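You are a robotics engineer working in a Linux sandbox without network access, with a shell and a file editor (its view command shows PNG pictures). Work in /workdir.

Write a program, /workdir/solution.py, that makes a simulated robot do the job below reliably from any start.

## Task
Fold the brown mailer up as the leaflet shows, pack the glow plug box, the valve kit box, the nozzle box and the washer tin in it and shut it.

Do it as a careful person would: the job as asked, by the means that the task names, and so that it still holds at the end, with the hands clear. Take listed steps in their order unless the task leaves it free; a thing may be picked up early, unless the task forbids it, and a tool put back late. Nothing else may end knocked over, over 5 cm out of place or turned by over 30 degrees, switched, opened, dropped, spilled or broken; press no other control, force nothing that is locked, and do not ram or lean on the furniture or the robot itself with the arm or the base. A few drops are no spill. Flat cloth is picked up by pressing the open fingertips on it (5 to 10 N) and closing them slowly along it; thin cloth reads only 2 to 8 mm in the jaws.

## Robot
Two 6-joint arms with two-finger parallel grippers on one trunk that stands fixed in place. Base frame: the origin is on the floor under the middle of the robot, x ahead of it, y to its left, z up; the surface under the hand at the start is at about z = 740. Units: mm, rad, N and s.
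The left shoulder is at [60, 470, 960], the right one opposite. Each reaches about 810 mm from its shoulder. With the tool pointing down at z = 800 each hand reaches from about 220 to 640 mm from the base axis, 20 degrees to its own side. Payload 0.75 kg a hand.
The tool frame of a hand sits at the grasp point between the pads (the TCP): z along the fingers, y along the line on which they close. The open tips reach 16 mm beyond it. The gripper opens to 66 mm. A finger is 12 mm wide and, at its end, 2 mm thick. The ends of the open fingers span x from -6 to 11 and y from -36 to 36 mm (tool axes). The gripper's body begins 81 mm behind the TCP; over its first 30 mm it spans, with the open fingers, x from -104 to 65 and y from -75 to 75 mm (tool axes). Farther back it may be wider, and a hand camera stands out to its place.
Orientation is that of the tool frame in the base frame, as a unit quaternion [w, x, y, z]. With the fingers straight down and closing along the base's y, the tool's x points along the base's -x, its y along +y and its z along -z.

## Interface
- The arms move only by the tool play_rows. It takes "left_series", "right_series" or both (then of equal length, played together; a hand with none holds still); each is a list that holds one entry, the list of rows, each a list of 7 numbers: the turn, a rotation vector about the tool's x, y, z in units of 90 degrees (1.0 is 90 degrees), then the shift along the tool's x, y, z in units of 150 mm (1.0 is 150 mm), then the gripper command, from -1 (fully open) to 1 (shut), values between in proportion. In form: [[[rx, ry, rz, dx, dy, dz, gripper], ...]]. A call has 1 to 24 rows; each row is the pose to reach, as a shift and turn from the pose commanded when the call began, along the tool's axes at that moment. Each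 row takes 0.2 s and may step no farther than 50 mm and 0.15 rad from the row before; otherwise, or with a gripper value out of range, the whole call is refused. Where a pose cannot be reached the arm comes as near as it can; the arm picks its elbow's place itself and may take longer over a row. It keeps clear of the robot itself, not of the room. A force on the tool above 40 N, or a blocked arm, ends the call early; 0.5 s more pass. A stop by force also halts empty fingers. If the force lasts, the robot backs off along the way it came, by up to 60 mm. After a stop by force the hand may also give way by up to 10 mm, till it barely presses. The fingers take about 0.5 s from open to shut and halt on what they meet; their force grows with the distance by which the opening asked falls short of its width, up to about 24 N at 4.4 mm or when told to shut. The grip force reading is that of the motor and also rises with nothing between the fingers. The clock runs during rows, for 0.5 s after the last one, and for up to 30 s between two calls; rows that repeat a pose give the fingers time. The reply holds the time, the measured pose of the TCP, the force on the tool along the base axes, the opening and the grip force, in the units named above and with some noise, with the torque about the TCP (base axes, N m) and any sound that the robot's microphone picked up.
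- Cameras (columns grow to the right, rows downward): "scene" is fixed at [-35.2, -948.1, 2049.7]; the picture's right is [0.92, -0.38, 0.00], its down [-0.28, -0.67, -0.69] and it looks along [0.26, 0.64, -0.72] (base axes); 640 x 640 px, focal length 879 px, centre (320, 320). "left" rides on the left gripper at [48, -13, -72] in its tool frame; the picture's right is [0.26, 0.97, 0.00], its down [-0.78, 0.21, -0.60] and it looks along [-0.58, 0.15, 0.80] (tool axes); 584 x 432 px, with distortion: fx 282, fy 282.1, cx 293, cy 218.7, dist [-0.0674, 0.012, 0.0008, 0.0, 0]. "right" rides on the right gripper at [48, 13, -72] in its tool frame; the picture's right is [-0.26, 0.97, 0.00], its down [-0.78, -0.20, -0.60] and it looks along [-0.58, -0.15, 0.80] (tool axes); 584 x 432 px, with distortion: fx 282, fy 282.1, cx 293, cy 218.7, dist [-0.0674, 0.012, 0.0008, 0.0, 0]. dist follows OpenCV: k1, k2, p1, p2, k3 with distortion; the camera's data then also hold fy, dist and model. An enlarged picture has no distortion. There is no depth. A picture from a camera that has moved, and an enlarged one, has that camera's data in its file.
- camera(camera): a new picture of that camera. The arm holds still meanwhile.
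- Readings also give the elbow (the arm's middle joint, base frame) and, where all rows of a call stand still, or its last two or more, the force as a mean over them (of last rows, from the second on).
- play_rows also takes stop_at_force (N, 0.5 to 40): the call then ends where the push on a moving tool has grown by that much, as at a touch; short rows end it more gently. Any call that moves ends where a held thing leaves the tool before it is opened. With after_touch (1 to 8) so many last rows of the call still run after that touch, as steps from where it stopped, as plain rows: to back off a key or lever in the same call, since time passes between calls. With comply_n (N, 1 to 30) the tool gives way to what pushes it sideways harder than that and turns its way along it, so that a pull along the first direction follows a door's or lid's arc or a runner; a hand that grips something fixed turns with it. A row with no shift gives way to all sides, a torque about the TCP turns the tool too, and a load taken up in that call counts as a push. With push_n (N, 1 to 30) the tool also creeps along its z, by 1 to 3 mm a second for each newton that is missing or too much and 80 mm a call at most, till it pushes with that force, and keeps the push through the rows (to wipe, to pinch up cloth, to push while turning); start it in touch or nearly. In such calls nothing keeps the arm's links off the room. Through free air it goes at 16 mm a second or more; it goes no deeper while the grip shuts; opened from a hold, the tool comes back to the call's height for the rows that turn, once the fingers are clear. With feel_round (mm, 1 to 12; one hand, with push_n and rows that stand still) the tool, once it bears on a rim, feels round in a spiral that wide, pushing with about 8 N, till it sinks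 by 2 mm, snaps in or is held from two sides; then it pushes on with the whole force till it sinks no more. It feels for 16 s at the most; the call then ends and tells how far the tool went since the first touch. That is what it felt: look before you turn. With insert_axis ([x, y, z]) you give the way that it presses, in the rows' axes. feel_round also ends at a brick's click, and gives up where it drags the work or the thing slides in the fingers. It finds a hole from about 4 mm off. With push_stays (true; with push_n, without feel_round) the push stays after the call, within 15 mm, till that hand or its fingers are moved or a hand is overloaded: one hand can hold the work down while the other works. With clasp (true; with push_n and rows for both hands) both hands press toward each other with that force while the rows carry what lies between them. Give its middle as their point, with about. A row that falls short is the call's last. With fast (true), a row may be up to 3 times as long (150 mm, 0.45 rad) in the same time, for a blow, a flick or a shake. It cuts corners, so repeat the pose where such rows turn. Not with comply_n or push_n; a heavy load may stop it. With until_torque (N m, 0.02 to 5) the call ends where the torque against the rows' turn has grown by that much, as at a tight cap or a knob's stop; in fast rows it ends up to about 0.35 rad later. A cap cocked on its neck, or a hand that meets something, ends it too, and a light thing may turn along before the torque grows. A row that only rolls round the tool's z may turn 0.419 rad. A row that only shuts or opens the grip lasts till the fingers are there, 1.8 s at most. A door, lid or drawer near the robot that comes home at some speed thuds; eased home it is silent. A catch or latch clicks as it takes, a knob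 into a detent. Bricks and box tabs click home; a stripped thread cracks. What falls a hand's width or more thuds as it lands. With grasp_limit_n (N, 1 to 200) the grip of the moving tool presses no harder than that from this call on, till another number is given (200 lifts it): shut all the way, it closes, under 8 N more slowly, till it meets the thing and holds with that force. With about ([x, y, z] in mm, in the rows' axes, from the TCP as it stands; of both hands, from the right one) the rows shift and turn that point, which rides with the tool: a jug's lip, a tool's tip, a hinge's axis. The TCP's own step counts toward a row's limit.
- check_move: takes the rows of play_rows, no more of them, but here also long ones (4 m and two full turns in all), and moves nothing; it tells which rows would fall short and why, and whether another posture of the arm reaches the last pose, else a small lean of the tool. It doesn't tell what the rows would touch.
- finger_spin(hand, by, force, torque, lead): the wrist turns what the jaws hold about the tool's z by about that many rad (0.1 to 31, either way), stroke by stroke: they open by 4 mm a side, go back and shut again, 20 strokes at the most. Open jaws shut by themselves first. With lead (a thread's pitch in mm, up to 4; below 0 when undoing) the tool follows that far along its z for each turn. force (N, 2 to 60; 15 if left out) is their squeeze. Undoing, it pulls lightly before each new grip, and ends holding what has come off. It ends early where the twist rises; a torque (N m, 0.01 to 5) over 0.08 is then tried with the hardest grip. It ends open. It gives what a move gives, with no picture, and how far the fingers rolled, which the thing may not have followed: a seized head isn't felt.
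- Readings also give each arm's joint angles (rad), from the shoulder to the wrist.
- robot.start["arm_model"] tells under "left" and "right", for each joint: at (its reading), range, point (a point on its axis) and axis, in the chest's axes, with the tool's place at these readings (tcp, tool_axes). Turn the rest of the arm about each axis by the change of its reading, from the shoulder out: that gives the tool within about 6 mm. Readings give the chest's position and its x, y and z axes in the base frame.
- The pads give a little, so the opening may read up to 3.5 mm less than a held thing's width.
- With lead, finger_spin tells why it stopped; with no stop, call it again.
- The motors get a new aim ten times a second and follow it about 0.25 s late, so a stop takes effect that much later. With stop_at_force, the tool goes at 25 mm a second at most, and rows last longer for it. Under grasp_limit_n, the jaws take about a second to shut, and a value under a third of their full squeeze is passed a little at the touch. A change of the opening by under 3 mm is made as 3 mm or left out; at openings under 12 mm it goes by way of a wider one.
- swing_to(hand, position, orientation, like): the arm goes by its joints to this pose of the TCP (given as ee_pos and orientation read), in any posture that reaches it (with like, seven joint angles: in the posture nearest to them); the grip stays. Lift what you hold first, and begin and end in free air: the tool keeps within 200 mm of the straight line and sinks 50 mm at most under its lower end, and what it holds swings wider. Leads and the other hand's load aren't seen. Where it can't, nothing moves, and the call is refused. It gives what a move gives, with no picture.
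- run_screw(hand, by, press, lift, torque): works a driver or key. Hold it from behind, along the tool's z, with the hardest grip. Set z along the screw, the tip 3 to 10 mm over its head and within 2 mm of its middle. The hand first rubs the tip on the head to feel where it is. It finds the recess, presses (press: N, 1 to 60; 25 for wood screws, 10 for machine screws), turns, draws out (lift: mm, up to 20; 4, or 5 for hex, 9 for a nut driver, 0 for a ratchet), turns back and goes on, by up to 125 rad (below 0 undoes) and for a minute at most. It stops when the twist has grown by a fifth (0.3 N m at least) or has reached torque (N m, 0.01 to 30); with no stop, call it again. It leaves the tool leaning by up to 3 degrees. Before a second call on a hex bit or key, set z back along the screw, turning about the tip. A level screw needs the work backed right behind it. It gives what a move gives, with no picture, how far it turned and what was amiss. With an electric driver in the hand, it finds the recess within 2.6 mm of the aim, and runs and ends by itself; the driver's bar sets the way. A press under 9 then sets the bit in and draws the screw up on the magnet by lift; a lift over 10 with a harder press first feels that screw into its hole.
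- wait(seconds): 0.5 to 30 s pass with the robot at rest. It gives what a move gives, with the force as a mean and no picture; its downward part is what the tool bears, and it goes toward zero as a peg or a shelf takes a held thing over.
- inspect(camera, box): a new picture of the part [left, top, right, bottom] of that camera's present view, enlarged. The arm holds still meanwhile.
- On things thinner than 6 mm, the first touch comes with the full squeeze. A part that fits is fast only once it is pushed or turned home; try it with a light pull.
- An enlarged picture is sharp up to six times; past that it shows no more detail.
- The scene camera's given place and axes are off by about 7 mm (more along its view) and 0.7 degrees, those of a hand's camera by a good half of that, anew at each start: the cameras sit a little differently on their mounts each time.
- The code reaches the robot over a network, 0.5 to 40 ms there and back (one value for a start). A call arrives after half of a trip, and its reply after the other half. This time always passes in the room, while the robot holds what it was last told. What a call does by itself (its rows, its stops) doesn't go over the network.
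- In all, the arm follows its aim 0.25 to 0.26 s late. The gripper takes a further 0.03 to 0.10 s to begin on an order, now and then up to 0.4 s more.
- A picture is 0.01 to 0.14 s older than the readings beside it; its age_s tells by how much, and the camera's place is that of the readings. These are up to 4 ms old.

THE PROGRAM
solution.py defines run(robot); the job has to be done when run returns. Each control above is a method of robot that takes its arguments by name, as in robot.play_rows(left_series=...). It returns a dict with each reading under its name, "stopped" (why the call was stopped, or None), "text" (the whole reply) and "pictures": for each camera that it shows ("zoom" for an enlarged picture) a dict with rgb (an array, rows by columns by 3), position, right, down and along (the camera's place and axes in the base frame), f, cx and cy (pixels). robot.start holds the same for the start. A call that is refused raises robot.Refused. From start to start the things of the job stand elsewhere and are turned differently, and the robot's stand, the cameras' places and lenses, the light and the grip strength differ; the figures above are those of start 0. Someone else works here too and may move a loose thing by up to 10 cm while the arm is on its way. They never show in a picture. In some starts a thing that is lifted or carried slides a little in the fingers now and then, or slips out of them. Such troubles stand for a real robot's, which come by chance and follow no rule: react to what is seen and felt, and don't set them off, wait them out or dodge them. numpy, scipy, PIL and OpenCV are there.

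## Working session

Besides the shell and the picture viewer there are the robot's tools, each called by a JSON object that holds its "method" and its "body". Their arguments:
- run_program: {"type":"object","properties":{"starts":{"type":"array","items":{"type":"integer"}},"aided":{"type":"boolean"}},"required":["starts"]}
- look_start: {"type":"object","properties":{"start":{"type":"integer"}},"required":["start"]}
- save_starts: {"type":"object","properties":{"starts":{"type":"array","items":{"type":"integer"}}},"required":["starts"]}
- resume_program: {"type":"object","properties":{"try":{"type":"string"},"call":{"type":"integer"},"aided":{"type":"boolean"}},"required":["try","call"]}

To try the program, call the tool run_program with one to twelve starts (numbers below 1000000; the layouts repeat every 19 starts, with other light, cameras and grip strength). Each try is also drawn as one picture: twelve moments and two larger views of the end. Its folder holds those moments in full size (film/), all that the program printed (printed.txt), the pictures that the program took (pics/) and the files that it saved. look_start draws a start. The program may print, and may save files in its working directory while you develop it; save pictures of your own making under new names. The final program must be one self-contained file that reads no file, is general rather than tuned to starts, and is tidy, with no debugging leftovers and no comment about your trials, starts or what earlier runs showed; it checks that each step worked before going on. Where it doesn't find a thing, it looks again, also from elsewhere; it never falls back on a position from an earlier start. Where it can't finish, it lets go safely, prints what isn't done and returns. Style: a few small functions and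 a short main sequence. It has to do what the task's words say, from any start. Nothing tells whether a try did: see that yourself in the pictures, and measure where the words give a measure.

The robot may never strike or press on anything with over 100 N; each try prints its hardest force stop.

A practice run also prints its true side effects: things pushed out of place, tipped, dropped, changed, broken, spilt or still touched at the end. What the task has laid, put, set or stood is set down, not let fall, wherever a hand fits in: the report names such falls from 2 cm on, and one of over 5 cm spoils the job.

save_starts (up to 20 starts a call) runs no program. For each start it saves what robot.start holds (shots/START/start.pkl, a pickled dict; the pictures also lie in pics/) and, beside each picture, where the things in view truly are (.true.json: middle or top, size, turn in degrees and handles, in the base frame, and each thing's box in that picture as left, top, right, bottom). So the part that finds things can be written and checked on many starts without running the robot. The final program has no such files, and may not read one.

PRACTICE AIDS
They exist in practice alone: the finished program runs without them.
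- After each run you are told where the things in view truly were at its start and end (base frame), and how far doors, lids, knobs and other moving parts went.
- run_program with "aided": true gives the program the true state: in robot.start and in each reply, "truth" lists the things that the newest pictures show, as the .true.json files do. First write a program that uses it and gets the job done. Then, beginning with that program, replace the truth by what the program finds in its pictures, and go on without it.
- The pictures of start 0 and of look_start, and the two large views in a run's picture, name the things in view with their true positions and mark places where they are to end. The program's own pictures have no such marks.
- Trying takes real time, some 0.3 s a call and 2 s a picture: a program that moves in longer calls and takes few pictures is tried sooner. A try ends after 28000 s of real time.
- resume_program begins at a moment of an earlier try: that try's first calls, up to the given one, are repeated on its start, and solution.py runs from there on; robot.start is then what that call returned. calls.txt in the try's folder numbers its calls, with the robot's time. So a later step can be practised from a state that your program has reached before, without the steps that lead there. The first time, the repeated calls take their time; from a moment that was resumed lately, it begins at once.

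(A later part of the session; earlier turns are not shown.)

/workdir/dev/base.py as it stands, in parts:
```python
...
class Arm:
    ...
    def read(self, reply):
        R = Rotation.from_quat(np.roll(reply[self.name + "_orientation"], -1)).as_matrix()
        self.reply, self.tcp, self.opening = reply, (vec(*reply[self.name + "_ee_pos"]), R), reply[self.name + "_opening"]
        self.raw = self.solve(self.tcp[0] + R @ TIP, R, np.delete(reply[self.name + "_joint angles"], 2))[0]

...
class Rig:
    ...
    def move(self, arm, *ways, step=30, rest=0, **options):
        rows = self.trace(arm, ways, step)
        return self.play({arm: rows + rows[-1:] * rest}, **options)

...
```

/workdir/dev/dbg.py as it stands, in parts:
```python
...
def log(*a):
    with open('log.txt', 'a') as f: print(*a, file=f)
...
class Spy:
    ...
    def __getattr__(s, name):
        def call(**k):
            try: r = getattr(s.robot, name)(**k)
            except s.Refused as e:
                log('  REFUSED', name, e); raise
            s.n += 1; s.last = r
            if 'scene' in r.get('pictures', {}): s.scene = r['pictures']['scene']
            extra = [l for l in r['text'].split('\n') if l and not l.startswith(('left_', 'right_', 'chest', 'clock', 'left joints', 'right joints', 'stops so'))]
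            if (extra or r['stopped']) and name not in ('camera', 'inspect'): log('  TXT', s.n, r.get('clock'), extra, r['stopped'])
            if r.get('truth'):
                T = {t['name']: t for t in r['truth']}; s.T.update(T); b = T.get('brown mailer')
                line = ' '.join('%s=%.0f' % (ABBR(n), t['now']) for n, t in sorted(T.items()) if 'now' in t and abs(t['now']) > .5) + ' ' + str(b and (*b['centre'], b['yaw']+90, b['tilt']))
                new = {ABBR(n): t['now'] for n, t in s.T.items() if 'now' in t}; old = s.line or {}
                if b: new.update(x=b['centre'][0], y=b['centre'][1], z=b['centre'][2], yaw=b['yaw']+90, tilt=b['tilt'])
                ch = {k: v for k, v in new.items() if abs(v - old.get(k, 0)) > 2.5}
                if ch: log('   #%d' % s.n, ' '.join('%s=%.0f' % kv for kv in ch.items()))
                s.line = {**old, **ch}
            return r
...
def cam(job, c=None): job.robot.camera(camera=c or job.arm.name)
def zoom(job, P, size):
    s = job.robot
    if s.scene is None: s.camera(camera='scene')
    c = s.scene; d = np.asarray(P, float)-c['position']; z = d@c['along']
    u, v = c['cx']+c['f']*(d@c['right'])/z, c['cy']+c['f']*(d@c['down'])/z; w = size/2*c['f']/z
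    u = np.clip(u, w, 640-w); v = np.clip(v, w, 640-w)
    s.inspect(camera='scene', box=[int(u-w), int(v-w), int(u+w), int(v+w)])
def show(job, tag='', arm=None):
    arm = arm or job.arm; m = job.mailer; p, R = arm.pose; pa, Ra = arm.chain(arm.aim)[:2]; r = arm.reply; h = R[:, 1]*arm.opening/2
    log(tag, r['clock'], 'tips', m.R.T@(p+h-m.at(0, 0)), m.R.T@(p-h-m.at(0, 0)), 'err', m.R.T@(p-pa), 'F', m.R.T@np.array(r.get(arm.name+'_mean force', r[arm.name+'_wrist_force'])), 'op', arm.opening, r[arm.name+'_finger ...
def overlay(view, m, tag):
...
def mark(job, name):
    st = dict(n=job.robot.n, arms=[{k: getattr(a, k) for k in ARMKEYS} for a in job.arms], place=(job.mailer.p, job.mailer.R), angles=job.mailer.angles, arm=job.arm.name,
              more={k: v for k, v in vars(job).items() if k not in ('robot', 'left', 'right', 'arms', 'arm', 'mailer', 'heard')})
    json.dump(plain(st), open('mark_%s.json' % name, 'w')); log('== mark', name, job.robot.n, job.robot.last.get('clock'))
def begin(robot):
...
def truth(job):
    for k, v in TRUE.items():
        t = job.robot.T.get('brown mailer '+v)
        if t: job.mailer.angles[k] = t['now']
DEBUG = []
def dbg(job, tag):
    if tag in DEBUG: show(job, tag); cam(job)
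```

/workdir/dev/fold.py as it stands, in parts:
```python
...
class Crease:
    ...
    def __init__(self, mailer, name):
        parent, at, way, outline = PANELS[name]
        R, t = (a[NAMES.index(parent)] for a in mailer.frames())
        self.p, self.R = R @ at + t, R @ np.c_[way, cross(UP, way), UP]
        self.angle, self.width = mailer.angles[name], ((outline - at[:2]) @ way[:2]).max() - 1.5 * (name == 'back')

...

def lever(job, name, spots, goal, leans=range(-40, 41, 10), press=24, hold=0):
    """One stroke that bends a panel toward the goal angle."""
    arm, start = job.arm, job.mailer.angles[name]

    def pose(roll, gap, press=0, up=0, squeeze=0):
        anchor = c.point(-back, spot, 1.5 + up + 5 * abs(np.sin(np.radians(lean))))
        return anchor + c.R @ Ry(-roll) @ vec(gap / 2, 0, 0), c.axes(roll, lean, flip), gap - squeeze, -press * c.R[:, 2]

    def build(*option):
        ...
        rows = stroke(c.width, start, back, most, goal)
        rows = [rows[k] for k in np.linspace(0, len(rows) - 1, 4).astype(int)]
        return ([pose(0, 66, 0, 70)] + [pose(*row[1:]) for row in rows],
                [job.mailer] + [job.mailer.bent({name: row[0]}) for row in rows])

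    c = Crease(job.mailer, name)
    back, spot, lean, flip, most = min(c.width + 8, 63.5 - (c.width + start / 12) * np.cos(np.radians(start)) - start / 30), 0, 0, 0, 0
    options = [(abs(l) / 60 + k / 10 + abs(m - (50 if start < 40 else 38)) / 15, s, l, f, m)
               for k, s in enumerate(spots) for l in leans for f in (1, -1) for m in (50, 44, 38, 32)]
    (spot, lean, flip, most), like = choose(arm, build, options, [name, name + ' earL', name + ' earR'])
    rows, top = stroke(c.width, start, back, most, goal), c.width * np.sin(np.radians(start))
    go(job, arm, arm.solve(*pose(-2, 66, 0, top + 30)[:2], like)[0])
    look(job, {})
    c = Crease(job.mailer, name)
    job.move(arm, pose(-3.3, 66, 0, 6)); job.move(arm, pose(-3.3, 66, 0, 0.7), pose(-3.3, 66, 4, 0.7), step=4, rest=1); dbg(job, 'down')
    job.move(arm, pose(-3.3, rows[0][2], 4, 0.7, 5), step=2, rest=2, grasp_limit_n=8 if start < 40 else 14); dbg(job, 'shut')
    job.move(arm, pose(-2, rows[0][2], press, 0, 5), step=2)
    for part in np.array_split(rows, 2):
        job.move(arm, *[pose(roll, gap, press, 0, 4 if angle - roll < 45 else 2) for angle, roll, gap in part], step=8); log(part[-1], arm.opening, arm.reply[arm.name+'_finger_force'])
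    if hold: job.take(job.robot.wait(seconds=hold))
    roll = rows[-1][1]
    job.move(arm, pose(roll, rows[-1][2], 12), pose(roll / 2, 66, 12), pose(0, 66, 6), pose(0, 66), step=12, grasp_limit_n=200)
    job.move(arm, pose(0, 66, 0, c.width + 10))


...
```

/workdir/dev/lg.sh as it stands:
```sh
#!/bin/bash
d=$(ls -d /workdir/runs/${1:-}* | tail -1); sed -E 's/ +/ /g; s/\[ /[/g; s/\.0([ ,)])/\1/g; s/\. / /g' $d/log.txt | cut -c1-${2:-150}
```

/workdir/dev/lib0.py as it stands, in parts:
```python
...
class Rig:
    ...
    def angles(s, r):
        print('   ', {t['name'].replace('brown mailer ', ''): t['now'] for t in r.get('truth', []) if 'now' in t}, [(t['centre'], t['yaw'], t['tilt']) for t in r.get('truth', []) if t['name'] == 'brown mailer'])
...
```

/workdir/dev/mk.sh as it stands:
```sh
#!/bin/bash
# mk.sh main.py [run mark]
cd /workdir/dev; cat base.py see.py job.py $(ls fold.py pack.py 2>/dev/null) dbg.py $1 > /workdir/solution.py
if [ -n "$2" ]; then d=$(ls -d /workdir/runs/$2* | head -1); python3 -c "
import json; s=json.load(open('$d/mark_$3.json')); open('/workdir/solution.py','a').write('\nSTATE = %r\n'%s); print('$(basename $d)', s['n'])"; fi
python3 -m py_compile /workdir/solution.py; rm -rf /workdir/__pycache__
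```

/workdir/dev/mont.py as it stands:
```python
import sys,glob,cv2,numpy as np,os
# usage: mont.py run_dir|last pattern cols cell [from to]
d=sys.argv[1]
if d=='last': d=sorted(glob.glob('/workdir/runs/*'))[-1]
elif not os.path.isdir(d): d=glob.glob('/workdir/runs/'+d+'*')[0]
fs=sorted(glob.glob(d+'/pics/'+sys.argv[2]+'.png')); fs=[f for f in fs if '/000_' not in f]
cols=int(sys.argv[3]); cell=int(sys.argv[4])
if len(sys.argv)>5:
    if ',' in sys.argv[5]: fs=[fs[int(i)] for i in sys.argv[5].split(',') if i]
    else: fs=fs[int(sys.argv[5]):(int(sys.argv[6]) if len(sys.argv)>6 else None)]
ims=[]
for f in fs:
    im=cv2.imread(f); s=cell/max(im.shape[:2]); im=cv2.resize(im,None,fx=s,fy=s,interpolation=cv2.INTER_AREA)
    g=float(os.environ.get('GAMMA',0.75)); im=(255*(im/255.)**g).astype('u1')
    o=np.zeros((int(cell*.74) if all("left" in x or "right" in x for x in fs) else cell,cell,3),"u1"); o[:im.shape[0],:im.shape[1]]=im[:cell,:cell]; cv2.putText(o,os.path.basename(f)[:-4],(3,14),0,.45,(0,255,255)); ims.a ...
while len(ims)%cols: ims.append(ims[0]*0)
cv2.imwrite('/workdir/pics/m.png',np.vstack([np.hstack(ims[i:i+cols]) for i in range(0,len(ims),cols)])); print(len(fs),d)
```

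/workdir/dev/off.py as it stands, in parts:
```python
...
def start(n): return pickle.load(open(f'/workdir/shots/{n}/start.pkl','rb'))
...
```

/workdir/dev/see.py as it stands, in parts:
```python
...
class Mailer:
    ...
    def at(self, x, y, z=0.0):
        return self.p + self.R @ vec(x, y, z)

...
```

```bash
cd /workdir/dev; cat > l2.sh <<'E'
#!/bin/bash
/workdir/dev/lg.sh "$1" ${2:-130} | paste -sd'|' | sed 's/|choose/\nchoose/g; s/| #[0-9]*/;/g'
E
chmod +x l2.sh; ./l2.sh; sed -i 's/o=np.zeros((cell,cell,3),.u1.)/o=np.zeros((int(cell*.74) if all("left" in x or "right" in x for x in fs) else cell,cell,3),"u1")/' mont.py; python3 mont.py last '*left' 2 584 -8 | tail -1; python3 mont.py last '*left' 2 584 -6,-2,
```

```text
choose 1.37 [91, -30, 1, 44]; TF=92 RLW=91 LLW=92 x=362 y=228 z=742 yaw=4|look 0.85 51 [0.7 -2.2 -0 ] 0.7 {}|down 256.7 tips [50.1 92 8 ] [115.6 91.9 4.8] err [2.8 0.9 2 ] F [-7.2 2.2 9.6] op 65.5 0.1|shut 257.8 tips [54.5 91.8 7.8] [114.4 91.9 4.9] err [5.6 0.8 1.9] F [6.8 -0.4 3.4] op 60 0.5|[24 19.2 62.6] 58 0.0|[48 41.2 60.6] 56.4 0.1
choose 1.7 [-91, 20, -1, 50]|look 0.62 37 [-0.7 2.9 -0.2] -0.7 {}|down 273.5 tips [113 -90.6 4 ] [48.5 -90.8 7.5] err [0.8 0.3 2.2] F [2.2 -2.7 7.2] op 64.6 0.0|shut 274.6 tips [112.4 -90.4 4.2] [53.2 -90.7 7 ] err [4 0.4 1.9] F [11 -10.6 -0.5] op 59.3 1.6|[28 22.8 62.3] 57 0.1; ROW=8|[56 48.6 59.8] 55.5 0.0; ROW=0
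8 /workdir/runs/024_start0
2 /workdir/runs/024_start0
```

View /workdir/pics/m.png

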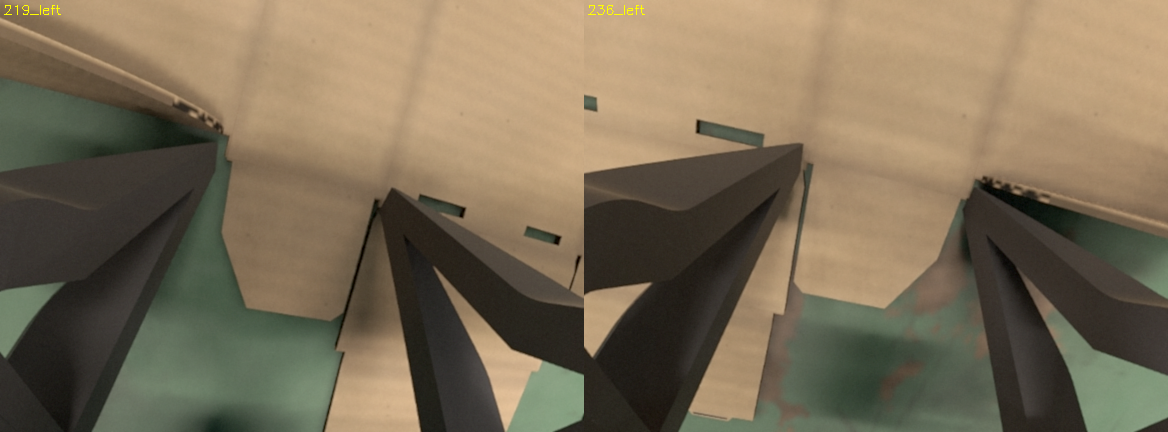

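```bash
cd /workdir/dev; python3 - <<'E'
f=open('fold.py').read()
i=f.index("    job.move(arm, pose(-3.3, 66, 0, 6))"); j=f.index("    for part in np.array_split")
f=f[:i]+'''    level = 0
    job.move(arm, pose(1, 66, 0, 6))
    if start < 5:
        heights = []
        for roll, end in ((-7, 1), (2, -1)):
            job.move(arm, pose(roll, 66, 0, 6 - roll / 2), pose(roll, 66, 0, max(0, -roll - 2.6) * 1.15), pose(roll, 66, 9, max(0, -roll - 2.6) * 1.15), step=4, rest=1)
            p, R = arm.pose
            heights.append((p + R[:, 1] * np.sign(R[:, 1] @ c.R[:, 0]) * end * 33 - c.p) @ c.R[:, 2]); dbg(job, 'feel')
        level = np.degrees((heights[0] - heights[1]) / 64) + 0.7
        log('heights', np.array(heights), level)
    job.move(arm, pose(level + 1, 66), pose(level, 66, press), step=4, rest=1); dbg(job, 'down')
    job.move(arm, pose(level, rows[0][2], press, 0, 5), step=2, rest=2, grasp_limit_n=8 if start < 40 else 14); dbg(job, 'shut')
'''+f[j:]
open('fold.py','w').write(f)
d=open('dbg.py').read()
d=d.replace("if tag in DEBUG: show(job, tag); cam(job)","if tag in DEBUG: show(job, tag)\n    if tag+'!' in DEBUG: show(job, tag); cam(job)")
d=d.replace("'op', arm.opening,","'T', m.R.T@np.array(r[arm.name+'_torque'])*10, 'op', arm.opening,")
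open('dbg.py','w').write(d)
E
cat > m3.py <<'E'
def run(robot):
    job = begin(robot); DEBUG[:] = ['down', 'shut!', 'feel']
    lever(job, 'back', [91], 165, leans=[-30]); cam(job); truth(job)
    if job.mailer.angles['back'] < 5: lever(job, 'back', [-91], 165, leans=[20]); cam(job); truth(job)
    DEBUG[:] = []
    for k in range(4):
        if 5 < job.mailer.angles['back'] < 84 or k == 0 and not isinstance(robot.start.get('truth'), list):
            lever(job, 'back', [91, -91], 165, hold=3); cam(job); truth(job)
    zoom(job, job.mailer.at(0, 0, 40), 450); mark(job, 'three')
E
./mk.sh m3.py 023 two; python3 fake.py 0
```

```text
023_start0 174
ok 0 37 calls 9 pics 60 s
```

{"method": "resume_program", "body": {"try": "023_start0", "call": 174, "aided": true}}

```text
start 0: the program ran to its end; ended at 289 s after 32 calls; force stops 0; side effects: none; picture: runs/025_start0/film.png
truly, at the start (base frame, mm): brown mailer middle [368.0, 226.0, 741.0], turned -86.0 degrees; glow plug box middle [544.0, -130.0, 762.0], turned -83.0 degrees; brown mailer inside top [372.0, 227.0, 743.0], turned -86.0 degrees; valve kit box middle [478.0, -105.0, 761.0], turned -83.0 degrees; nozzle box middle [362.0, -106.0, 762.0], turned -89.0 degrees; washer tin middle [418.0, -182.0, 761.0], turned -86.0 degrees; spares board middle [452.0, -137.0, 746.0], turned -86.0 degrees; blue cloth middle [396.0, -345.0, 758.0], its own corners [[513.0, -305.0, 751.0], [476.0, -386.0, 741.0], [299.0, -335.0, 741.0], [396.0, -254.0, 748.0]], 26% lying open; brown mailer right front ear middle [294.0, 108.0, 741.0], turned to -0.0 degrees (shut 90.0, open 0.0); brown mailer right outer wall middle [376.0, 104.0, 741.0], turned to -0.0 degrees (shut 90.0, open 0.0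); brown mailer right wall top middle [378.0, 72.0, 741.0], turned to 0.0 degrees (shut 90.0, open 0.0); brown mailer front wall middle [285.0, 221.0, 741.0], turned to 0.0 degrees (shut 90.0, open 0.0); brown mailer right inner wall middle [380.0, 40.0, 741.0], turned to 0.0 degrees (shut 90.0, open 0.0); brown mailer right back ear middle [456.0, 118.0, 741.0], turned to 0.0 degrees (shut 90.0, open 0.0); brown mailer back wall middle [451.0, 232.0, 741.0], turned to -0.0 degrees (shut 90.0, open 0.0); brown mailer left front ear middle [279.0, 335.0, 741.0], turned to -0.0 degrees (shut 90.0, open 0.0)
truly, at the end (base frame, mm): brown mailer middle [363.0, 228.0, 742.0], turned -86.0 degrees; glow plug box middle [544.0, -130.0, 762.0], turned -83.0 degrees; brown mailer inside top [367.0, 228.0, 743.0], turned -86.0 degrees; valve kit box middle [478.0, -105.0, 761.0], turned -83.0 degrees; nozzle box middle [362.0, -106.0, 762.0], turned -89.0 degrees; washer tin middle [418.0, -182.0, 761.0], turned -86.0 degrees; brown mailer right back ear middle [452.0, 120.0, 742.0], turned to 0.1 degrees (shut 90.0, open 0.0); brown mailer right lid wing middle [533.0, 158.0, 763.0], turned to 91.4 degrees (shut 90.0, open 0.0); brown mailer right outer wall middle [371.0, 106.0, 742.0], turned to 0.0 degrees (shut 90.0, open 0.0); brown mailer back wall middle [446.0, 234.0, 742.0], turned to -0.0 degrees (shut 90.0, open 0.0); brown mailer right wall top middle [373.0, 73.0, 742.0], turned to 0.0 degrees (shut 90.0, open 0.0); brown mailer right inner wall middle [375.0, 42.0, 742.0], turned to -0.0 degrees (shut 90.0, open 0.0); brown mailer lid middle [527.0, 239.0, 742.0], turned to 0.3 degrees (shut 90.0, open 0.0); brown mailer tuck flap middle [578.0, 242.0, 768.0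], turned to 92.0 degrees (shut 90.0, open 0.0); brown mailer right front ear middle [289.0, 109.0, 742.0], turned to 0.1 degrees (shut 90.0, open 0.0); brown mailer left lid wing middle [522.0, 320.0, 763.0], turned to 91.6 degrees (shut 90.0, open 0.0)
truly, parts that move: brown mailer right front ear turns from 90 (shut) to 0 (open) degrees: -0 at the start, -0 to 0.1 on the way, 0.1 at the end; brown mailer right outer wall turns from 90 (shut) to 0 (open) degrees: -0 at the start, -0 to 0.1 on the way, 0 at the end; brown mailer right wall top turns from 90 (shut) to 0 (open) degrees: 0 at the start, 0 to 0 on the way, 0 at the end; brown mailer front wall turns from 90 (shut) to 0 (open) degrees: 0 at the start, 0 to 0 on the way, 0 at the end; brown mailer right inner wall turns from 90 (shut) to 0 (open) degrees: 0 at the start, 0 to 0 on the way, -0 at the end; brown mailer right back ear turns from 90 (shut) to 0 (open) degrees: 0 at the start, 0 to 0.1 on the way, 0.1 at the end; brown mailer back wall turns from 90 (shut) to 0 (open) degrees: -0 at the start, -0 to 0.1 on the way, -0 at the end; brown mailer left front ear turns from 90 (shut) to 0 (open) degrees: -0 at the start, -0 to 0.1 on the way, 0.1 at the end
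```

```bash
cd /workdir/dev; ./l2.sh
```

```text
choose 1.37 [91, -30, 1, 44]; TF=92 RLW=91 LLW=92 x=362 y=228 z=742 yaw=4|look 0.78 47 [0.6 -2.4 -0.1] 0.7 {}|feel 257.4 tips [49.2 90.8 12 ] [113.9 90.7 4.4] err [1.7 -0.3 1.6] F [-7.2 1.1 11.5] T [-1 -2.6 1.2] op 65.2 0.0|feel 259.5 tips [46.2 91.3 6.4] [112.1 91 8.5] err [-0.9 0.1 0.8] F [-1.7 3.3 13 ] T [-0.4 5.6 -1.3] op 65.9 0.1|heights [2.9 4.9] -1.0911755592111425|down 260.6 tips [46.8 91.5 5.7] [112.7 92.1 4.2] err [-0.4 0.7 0 ] F [-9.2 1.8 24.1] T [-1.5 3.3 1.8] op 65.9 0.1|shut 262 tips [47.9 91.4 5.8] [110.6 91.8 4.3] err [0.3 0.6 0.1] F [1.3 -0.5 20.9] T [-3.1 7.3 -1.8] op 62.7 7.1|[24 19.2 62.6] 58.1 0.1|[48 41.2 60.6] 56.2 0.0
choose 1.7 [-91, 20, -1, 50]|look 0.63 41 [1.9 2.9 0.5] -2.1 {}|feel 277.2 tips [112.8 -90.9 3.1] [47.8 -91.1 10.6] err [0.5 -0 1 ] F [-10 10.8 8.5] T [-0.1 -2.1 0.5] op 65.5 0.0|feel 279.3 tips [113.6 -91.1 7.9] [48 -91.2 5.2] err [0.8 -0.2 0.6] F [6.9 -7.1 9.7] T [1.1 5.1 0.5] op 65.7 0.1|heights [1.5 3.7] -1.210384585054754|down 280.4 tips [113.5 -90.9 3.3] [47.6 -91.1 4.9] err [0.6 0 0 ] F [-5.3 5.7 20.7] T [1 5.5 -0 ] op 65.9 0.5|shut 281.5 tips [110.1 -91.1 3.2] [47.6 -91.3 5 ] err [-0 -0.2 -0 ] F [2.5 -1.9 17 ] T [0.6 5.2 -0.7] op 62.5 7.1|[28 22.8 62.3] 58.5 0.2|[56 48.6 59.8] 56.6 0.1|== mark three 206 None
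```

```bash
cd /workdir/dev; python3 - <<'E'
f=open('fold.py').read()
f=f.replace("np.array_split(rows, 2)","np.array_split(rows, min(len(rows), PARTS[0]))").replace("grasp_limit_n=8 if start < 40 else 14","grasp_limit_n=PARTS[1] if start < 40 else 14")
open('fold.py','w').write(f)
d=open('dbg.py').read()
d=d.replace("abs(v - old.get(k, 0)) > 2.5","abs(v - old.get(k, 0)) > (2.5 if v > 20 else 1.5)")+"PARTS = [2, 8]\n"
open('dbg.py','w').write(d)
E
cat > m3.py <<'E'
def run(robot):
    job = begin(robot); PARTS[0] = 20
    lever(job, 'back', [-91], 24, leans=[20]); cam(job); truth(job)
    PARTS[1] = 13; job.mailer.angles['back'] = 0
    lever(job, 'back', [-90], 24, leans=[20], press=28); cam(job); truth(job)
    PARTS[1] = 8
    lever(job, 'front', [30], 40, leans=[0]); cam(job); truth(job)
E
./mk.sh m3.py 023 two; python3 fake.py 0
```

```text
023_start0 174
ok 0 52 calls 6 pics 58 s
```

{"method": "resume_program", "body": {"try": "023_start0", "call": 174, "aided": true}}

```text
start 0: the program ran to its end; ended at 312 s after 58 calls; force stops 0; side effects: none; picture: runs/026_start0/film.png
truly, at the start (base frame, mm): brown mailer middle [368.0, 226.0, 741.0], turned -86.0 degrees; glow plug box middle [544.0, -130.0, 762.0], turned -83.0 degrees; brown mailer inside top [372.0, 227.0, 743.0], turned -86.0 degrees; valve kit box middle [478.0, -105.0, 761.0], turned -83.0 degrees; nozzle box middle [362.0, -106.0, 762.0], turned -89.0 degrees; washer tin middle [418.0, -182.0, 761.0], turned -86.0 degrees; spares board middle [452.0, -137.0, 746.0], turned -86.0 degrees; blue cloth middle [396.0, -345.0, 758.0], its own corners [[513.0, -305.0, 751.0], [476.0, -386.0, 741.0], [299.0, -335.0, 741.0], [396.0, -254.0, 748.0]], 26% lying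 open; brown mailer right front ear middle [294.0, 108.0, 741.0], turned to -0.0 degrees (shut 90.0, open 0.0); brown mailer right outer wall middle [376.0, 104.0, 741.0], turned to -0.0 degrees (shut 90.0, open 0.0); brown mailer right wall top middle [378.0, 72.0, 741.0], turned to 0.0 degrees (shut 90.0, open 0.0); brown mailer front wall middle [285.0, 221.0, 741.0], turned to 0.0 degrees (shut 90.0, open 0.0); brown mailer right inner wall middle [380.0, 40.0, 741.0], turned to 0.0 degrees (shut 90.0, open 0.0); brown mailer right back ear middle [456.0, 118.0, 741.0], turned to 0.0 degrees (shut 90.0, open 0.0); brown mailer back wall middle [451.0, 232.0, 741.0], turned to -0.0 degrees (shut 90.0, open 0.0); brown mailer left front ear middle [279.0, 335.0, 741.0], turned to -0.0 degrees (shut 90.0, open 0.0)
truly, at the end (base frame, mm): brown mailer middle [359.0, 228.0, 742.0], turned -86.0 degrees; glow plug box middle [544.0, -130.0, 762.0], turned -83.0 degrees; brown mailer inside top [363.0, 228.0, 743.0], turned -86.0 degrees; valve kit box middle [478.0, -105.0, 761.0], turned -83.0 degrees; nozzle box middle [362.0, -106.0, 762.0], turned -89.0 degrees; washer tin middle [418.0, -182.0, 761.0], turned -86.0 degrees; brown mailer front wall middle [278.0, 222.0, 749.0], turned to 14.8 degrees (shut 90.0, open 0.0); brown mailer right front ear middle [287.0, 109.0, 749.0], turned to 0.1 degrees (shut 90.0, open 0.0); brown mailer right outer wall middle [368.0, 106.0, 742.0], turned to 0.0 degrees (shut 90.0, open 0.0); brown mailer left front ear middle [270.0, 335.0, 749.0], turned to 0.0 degrees (shut 90.0, open 0.0); brown mailer right wall top middle [371.0, 74.0, 742.0], turned to 0.0 degrees (shut 90.0, open 0.0); brown mailer back wall middle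 [442.0, 234.0, 742.0], turned to -0.0 degrees (shut 90.0, open 0.0); brown mailer left outer wall middle [350.0, 350.0, 742.0], turned to 0.0 degrees (shut 90.0, open 0.0); brown mailer right inner wall middle [373.0, 42.0, 742.0], turned to -0.0 degrees (shut 90.0, open 0.0); brown mailer right back ear middle [449.0, 121.0, 742.0], turned to 0.0 degrees (shut 90.0, open 0.0); brown mailer left back ear middle [432.0, 348.0, 742.0], turned to 0.1 degrees (shut 90.0, open 0.0)
truly, parts that move: brown mailer right front ear turns from 90 (shut) to 0 (open) degrees: -0 at the start, -0 to 0.1 on the way, 0.1 at the end; brown mailer right outer wall turns from 90 (shut) to 0 (open) degrees: -0 at the start, -0 to 0.1 on the way, 0 at the end; brown mailer right wall top turns from 90 (shut) to 0 (open) degrees: 0 at the start, 0 to 0 on the way, 0 at the end; brown mailer front wall turns from 90 (shut) to 0 (open) degrees: 0 at the start, 0 to 40.8 on the way, 14.8 at the end; brown mailer right inner wall turns from 90 (shut) to 0 (open) degrees: 0 at the start, 0 to 0 on the way, -0 at the end; brown mailer right back ear turns from 90 (shut) to 0 (open) degrees: 0 at the start, 0 to 0.1 on the way, 0 at the end; brown mailer back wall turns from 90 (shut) to 0 (open) degrees: -0 at the start, -0 to -0 on the way, -0 at the end; brown mailer left front ear turns from 90 (shut) to 0 (open) degrees: -0 at the start, -0 to -0 on the way, 0 at the end
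```

```bash
cd /workdir/dev; ./l2.sh
```

```text
choose 1.41 [-91, 20, 1, 50]; TF=92 RLW=91 LLW=92 x=362 y=228 z=742 yaw=4|look 0.82 111 [-1.2 -1.4 2.3] 0.5 {}|heights [0.5 2.6] -1.2506637994757943|[-0 -2 63.6] 63.8 5.1|[4 1.3 63.5] 60.6 3.1|[8 4.9 63.4] 59.1 0.1|[12 8.4 63.2] 58.7 0.1|[16 12 63.] 58.5 0.1|[20 15.6 62.8] 58.3 0.0|[24 19.2 62.6] 58.1 0.0
choose 2.02 [-90, 20, 1, 50]|look 0.8 113 [-1.4 -0.3 -0.5] 0.1 {}|heights [1 3.2] -1.2229727400218628|[0 -2 63.6] 63.1 9.5|[4 1.3 63.5] 58.7 0.1|[8 4.9 63.4] 58.7 0.0|[12 8.4 63.2] 58.5 0.1|[16 12 63.] 58.3 0.1|[20 15.6 62.8] 58 0.0|[24 19.2 62.6] 58 0.0; x=359
choose 3.05 [30, 0, 1, 50]|look 0.96 69 [-0.4 0.5 1.1] -0.9 {}|heights [-4.7 -0.1] -3.5020965040099865; FW=2|[0 -2 63.6] 62.1 9.6; FW=5|[4 1.4 63.5] 61.9 9.2; FW=9|[8 5.1 63.4] 61.9 8.8; FW=13|[12 8.7 63.2] 61.8 8.7; FW=17|[16 12.4 63.1] 61.6 7.7; FW=21|[20 16.1 62.9] 61.2 6.6; FW=25|[24 19.8 62.7] 61 6.4; FW=29|[28 23.5 62.4] 60.8 5.9; FW=33|[32 27.2 62.2] 60.4 5.2; FW=37|[36 30.9 61.9] 60.2 4.7; FW=41|[40 34.7 61.6] 59.9 4.0; FW=15
```

```bash
cd /workdir/dev; sed -i "s/ - 1.5 \* (name == 'back')//" fold.py; cat > m3.py <<'E'
def run(robot):
    job = begin(robot); PARTS[0] = 4
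    lever(job, 'back', [94, -94], 165, leans=[0]); cam(job); truth(job)
    if job.mailer.angles['back'] < 10: lever(job, 'back', [-100], 165, leans=[0]); cam(job); truth(job)
    PARTS[0] = 2
    if not robot.start.get('truth') and 'fake' in str(type(robot)).lower(): job.mailer.angles['back'] = 25
    mark(job, 'b1')
    for k in range(4):
        if 5 < job.mailer.angles['back'] < 86:
            lever(job, 'back', [91, -91], 168, hold=3); cam(job); truth(job)
    zoom(job, job.mailer.at(0, 0, 40), 450); mark(job, 'three')
E
./mk.sh m3.py 023 two; python3 fake.py 0
```

```text
023_start0 174
ok 0 62 calls 13 pics 121 s
```

{"method": "resume_program", "body": {"try": "023_start0", "call": 174, "aided": true}}

```text
start 0: the program ran to its end; ended at 290 s after 30 calls; force stops 0; side effects: none; picture: runs/027_start0/film.png
truly, at the start (base frame, mm): brown mailer middle [368.0, 226.0, 741.0], turned -86.0 degrees; glow plug box middle [544.0, -130.0, 762.0], turned -83.0 degrees; brown mailer inside top [372.0, 227.0, 743.0], turned -86.0 degrees; valve kit box middle [478.0, -105.0, 761.0], turned -83.0 degrees; nozzle box middle [362.0, -106.0, 762.0], turned -89.0 degrees; washer tin middle [418.0, -182.0, 761.0], turned -86.0 degrees; spares board middle [452.0, -137.0, 746.0], turned -86.0 degrees; blue cloth middle [396.0, -345.0, 758.0], its own corners [[513.0, -305.0, 751.0], [476.0, -386.0, 741.0], [299.0, -335.0, 741.0], [396.0, -254.0, 748.0]], 26% lying open; brown mailer right front ear middle [294.0, 108.0, 741.0], turned to -0.0 degrees (shut 90.0, open 0.0); brown mailer right outer wall middle [376.0, 104.0, 741.0], turned to -0.0 degrees (shut 90.0, open 0.0); brown mailer right wall top middle [378.0, 72.0,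 741.0], turned to 0.0 degrees (shut 90.0, open 0.0); brown mailer front wall middle [285.0, 221.0, 741.0], turned to 0.0 degrees (shut 90.0, open 0.0); brown mailer right inner wall middle [380.0, 40.0, 741.0], turned to 0.0 degrees (shut 90.0, open 0.0); brown mailer right back ear middle [456.0, 118.0, 741.0], turned to 0.0 degrees (shut 90.0, open 0.0); brown mailer back wall middle [451.0, 232.0, 741.0], turned to -0.0 degrees (shut 90.0, open 0.0); brown mailer left front ear middle [279.0, 335.0, 741.0], turned to -0.0 degrees (shut 90.0, open 0.0)
truly, at the end (base frame, mm): brown mailer middle [363.0, 230.0, 742.0], turned -86.0 degrees; glow plug box middle [544.0, -130.0, 762.0], turned -83.0 degrees; brown mailer inside top [367.0, 230.0, 743.0], turned -86.0 degrees; valve kit box middle [478.0, -105.0, 761.0], turned -83.0 degrees; nozzle box middle [362.0, -106.0, 762.0], turned -89.0 degrees; washer tin middle [418.0, -182.0, 761.0], turned -86.0 degrees; brown mailer right back ear middle [453.0, 123.0, 742.0], turned to 0.3 degrees (shut 90.0, open 0.0); brown mailer right lid wing middle [534.0, 161.0, 763.0], turned to 91.4 degrees (shut 90.0, open 0.0); brown mailer right outer wall middle [372.0, 108.0, 741.0], turned to -0.0 degrees (shut 90.0, open 0.0); brown mailer right wall top middle [375.0, 75.0, 742.0], turned to 0.0 degrees (shut 90.0, open 0.0); brown mailer back wall middle [446.0, 236.0, 742.0], turned to 0.4 degrees (shut 90.0, open 0.0); brown mailer right inner wall middle [377.0, 44.0, 742.0], turned to -0.0 degrees (shut 90.0, open 0.0); brown mailer lid middle [527.0, 242.0, 742.0], turned to -0.6 degrees (shut 90.0, open 0.0); brown mailer tuck flap middle [578.0, 246.0, 767.0], turned to 92.0 degrees (shut 90.0, open 0.0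); brown mailer right front ear middle [290.0, 110.0, 742.0], turned to 0.3 degrees (shut 90.0, open 0.0); brown mailer left lid wing middle [522.0, 323.0, 763.0], turned to 91.6 degrees (shut 90.0, open 0.0)
truly, parts that move: brown mailer right front ear turns from 90 (shut) to 0 (open) degrees: -0 at the start, -0 to 0.3 on the way, 0.3 at the end; brown mailer right outer wall turns from 90 (shut) to 0 (open) degrees: -0 at the start, -0 to 0.9 on the way, -0 at the end; brown mailer right wall top turns from 90 (shut) to 0 (open) degrees: 0 at the start, 0 to 0 on the way, 0 at the end; brown mailer front wall turns from 90 (shut) to 0 (open) degrees: 0 at the start, 0 to 0.1 on the way, 0.1 at the end; brown mailer right inner wall turns from 90 (shut) to 0 (open) degrees: 0 at the start, 0 to 0 on the way, -0 at the end; brown mailer right back ear turns from 90 (shut) to 0 (open) degrees: 0 at the start, 0 to 0.3 on the way, 0.3 at the end; brown mailer back wall turns from 90 (shut) to 0 (open) degrees: -0 at the start, -0 to 11.1 on the way, 0.4 at the end; brown mailer left front ear turns from 90 (shut) to 0 (open) degrees: -0 at the start, -0 to -0 on the way, -0 at the end
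```

```bash
cd /workdir/dev; ./l2.sh
```

```text
choose 4.43 [-94, 0, -1, 50]; RLW=91 TF=92 x=362 y=228 z=742 yaw=4|look 0.47 28 [1.5 0.6 1.1] -0.6 {}|heights [-0.9 1.5] -1.4428300215845107; BW=11|[12 8.7 63.2] 61.8 6.2; BW=0|[28 23.5 62.4] 57.8 0.1|[44 38.5 61.3] 56.6 0.0|[56 49.9 60.3] 55.9 0.0; LLW=92
choose 0.24 [-100, 0, -1, 50]|look 0.6 36 [1 0.5 -2.6] 0.1 {}|heights [2.2 4.7] -1.4934815089159528|[12.5 9.2 63.2] 58.5 0.0|[28.5 24 62.3] 57.6 0.1|[40.5 35.2 61.5] 56.8 0.2|[52.5 46.6 60.5] 55.9 0.1|== mark b1 202 None|== mark three 204 None
```

```bash
cd /workdir/dev; python3 - <<'E'
f=open('fold.py').read()
f=f.replace("press=24, hold=0):","press=24, hold=0, flips=(1, -1), touched=()):").replace("for f in (1, -1) for m","for f in flips for m").replace("name + ' earR'])","name + ' earR', *touched])")
open('fold.py','w').write(f)
E
cat > m3.py <<'E'
def run(robot):
    job = begin(robot); PARTS[:] = 4, 10; DEBUG[:] = ['shut!']
    for spot, flip, lean in ((90, 1, 0), (-89, -1, 0), (90, 1, -8)):
        if job.mailer.angles['back'] < 10: lever(job, 'back', [spot], 165, leans=[lean], flips=[flip], touched=['wingL', 'wingR', 'lid']); cam(job); truth(job)
    PARTS[:] = 2, 8; DEBUG[:] = []
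    if not robot.start.get('truth') and 'fake' in str(type(robot)).lower(): job.mailer.angles['back'] = 25
    mark(job, 'b1')
    for k in range(4):
        if 5 < job.mailer.angles['back'] < 86:
            lever(job, 'back', [91, -91], 168, hold=3); cam(job); truth(job)
    zoom(job, job.mailer.at(0, 0, 40), 450); mark(job, 'three')
E
./mk.sh m3.py 023 two; python3 fake.py 0
```

```text
023_start0 174
0 FAILED File "/workdir/solution.py", line 762, in run
    if job.mailer.angles['back'] < 10: lever(job, 'back', [spot], 165, leans=[lean], flips=[flip], touched=['wingL', 'wingR', 'lid']); cam(job); truth(job)
                                       ~~~~~^^^^^^^^^^^^^^^^^^^^^^^^^^^^^^^^^^^^^^^^^^^^^^^^^^^^^^^^^^^^^^^^^^^^^^^^^^^^^^^^^^^^^^^^^
  File "/workdir/solution.py", line 629, in lever
    (spot, lean, flip, most), like = choose(arm, build, options, [name, name + ' earL', name + ' earR', *touched])
                                     ~~~~~~^^^^^^^^^^^^^^^^^^^^^^^^^^^^^^^^^^^^^^^^^^^^^^^^^^^^^^^^^^^^^^^^^^^^^^^
  File "/workdir/solution.py", line 588, in choose
    raise Failed(f"the {arm.name} hand has no way to get there")
Failed: the left hand has no way to get there
```

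{"method": "resume_program", "body": {"try": "023_start0", "call": 174, "aided": true}}

```text
start 0: the program crashed; ended at 249 s after 0 calls; force stops 0; side effects: none; picture: runs/028_start0/film.png
truly, at the start (base frame, mm): brown mailer middle [368.0, 226.0, 741.0], turned -86.0 degrees; glow plug box middle [544.0, -130.0, 762.0], turned -83.0 degrees; brown mailer inside top [372.0, 227.0, 743.0], turned -86.0 degrees; valve kit box middle [478.0, -105.0, 761.0], turned -83.0 degrees; nozzle box middle [362.0, -106.0, 762.0], turned -89.0 degrees; washer tin middle [418.0, -182.0, 761.0], turned -86.0 degrees; spares board middle [452.0, -137.0, 746.0], turned -86.0 degrees; blue cloth middle [396.0, -345.0, 758.0], its own corners [[513.0, -305.0, 751.0], [476.0, -386.0, 741.0], [299.0, -335.0, 741.0], [396.0, -254.0, 748.0]], 26% lying open; brown mailer right front ear middle [294.0, 108.0, 741.0], turned to -0.0 degrees (shut 90.0, open 0.0); brown mailer right outer wall middle [376.0, 104.0, 741.0], turned to -0.0 degrees (shut 90.0, open 0.0); brown mailer right wall top middle [378.0, 72.0, 741.0], turned to 0.0 degrees (shut 90.0, open 0.0); brown mailer front wall middle [285.0, 221.0, 741.0], turned to 0.0 degrees (shut 90.0, open 0.0); brown mailer right inner wall middle [380.0, 40.0, 741.0], turned to 0.0 degrees (shut 90.0, open 0.0); brown mailer right back ear middle [456.0, 118.0, 741.0], turned to 0.0 degrees (shut 90.0, open 0.0); brown mailer back wall middle [451.0, 232.0, 741.0], turned to -0.0 degrees (shut 90.0, open 0.0); brown mailer left front ear middle [279.0, 335.0, 741.0], turned to -0.0 degrees (shut 90.0, open 0.0)
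truly, at the end (base frame, mm): brown mailer middle [362.0, 228.0, 742.0], turned -86.0 degrees; glow plug box middle [544.0, -130.0, 762.0], turned -83.0 degrees; brown mailer inside top [366.0, 229.0, 743.0], turned -86.0 degrees; valve kit box middle [478.0, -105.0, 761.0], turned -83.0 degrees; nozzle box middle [362.0, -106.0, 762.0], turned -89.0 degrees; washer tin middle [418.0, -182.0, 761.0], turned -86.0 degrees; brown mailer tuck flap middle [577.0, 245.0, 767.0], turned to 92.1 degrees (shut 90.0, open 0.0); brown mailer lid middle [526.0, 241.0, 741.0], turned to 0.0 degrees (shut 90.0, open 0.0); brown mailer right lid wing middle [533.0, 160.0, 763.0], turned to 91.4 degrees (shut 90.0, open 0.0); brown mailer left lid wing middle [520.0, 322.0, 763.0], turned to 91.6 degrees (shut 90.0, open 0.0); brown mailer back wall middle [445.0, 235.0, 742.0], turned to -0.0 degrees (shut 90.0, open 0.0); brown mailer right back ear middle [452.0, 121.0, 742.0], turned to 0.1 degrees (shut 90.0, open 0.0); brown mailer left back ear middle [434.0, 348.0, 742.0], turned to 0.1 degrees (shut 90.0, open 0.0); leaflet middle [796.0, 205.0, 873.0], turned -82.0 degrees; brown mailer right outer wall middle [371.0, 106.0, 742.0], turned to 0.1 degrees (shut 90.0, open 0.0); brown mailer left outer wall middle [352.0, 350.0, 742.0], turned to 0.0 degrees (shut 90.0, open 0.0)
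truly, parts that move: brown mailer right front ear turns from 90 (shut) to 0 (open) degrees: -0 at the start, -0 to -0 on the way, -0 at the end; brown mailer right outer wall turns from 90 (shut) to 0 (open) degrees: -0 at the start, -0 to 0.1 on the way, 0.1 at the end; brown mailer right wall top turns from 90 (shut) to 0 (open) degrees: 0 at the start, 0 to 0 on the way, 0 at the end; brown mailer front wall turns from 90 (shut) to 0 (open) degrees: 0 at the start, 0 to 0 on the way, 0 at the end; brown mailer right inner wall turns from 90 (shut) to 0 (open) degrees: 0 at the start, 0 to 0 on the way, 0 at the end; brown mailer right back ear turns from 90 (shut) to 0 (open) degrees: 0 at the start, 0 to 0.1 on the way, 0.1 at the end; brown mailer back wall turns from 90 (shut) to 0 (open) degrees: -0 at the start, -0 to -0 on the way, -0 at the end; brown mailer left front ear turns from 90 (shut) to 0 (open) degrees: -0 at the start, -0 to -0 on the way, -0 at the end
Traceback (most recent call last):
  File "solution.py", line 762, in run
    if job.mailer.angles['back'] < 10: lever(job, 'back', [spot], 165, leans=[lean], flips=[flip], touched=['wingL', 'wingR', 'lid']); cam(job); truth(job)
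                                       ~~~~~^^^^^^^^^^^^^^^^^^^^^^^^^^^^^^^^^^^^^^^^^^^^^^^^^^^^^^^^^^^^^^^^^^^^^^^^^^^^^^^^^^^^^^^^^
  File "solution.py", line 629, in lever
    (spot, lean, flip, most), like = choose(arm, build, options, [name, name + ' earL', name + ' earR', *touched])
                                     ~~~~~~^^^^^^^^^^^^^^^^^^^^^^^^^^^^^^^^^^^^^^^^^^^^^^^^^^^^^^^^^^^^^^^^^^^^^^^
  File "solution.py", line 588, in choose
    raise Failed(f"the {arm.name} hand has no way to get there")
<run_path>.Failed: the left hand has no way to get there
```

```bash
cd /workdir/dev; ./l2.sh
```

```text
choose 8 None
```

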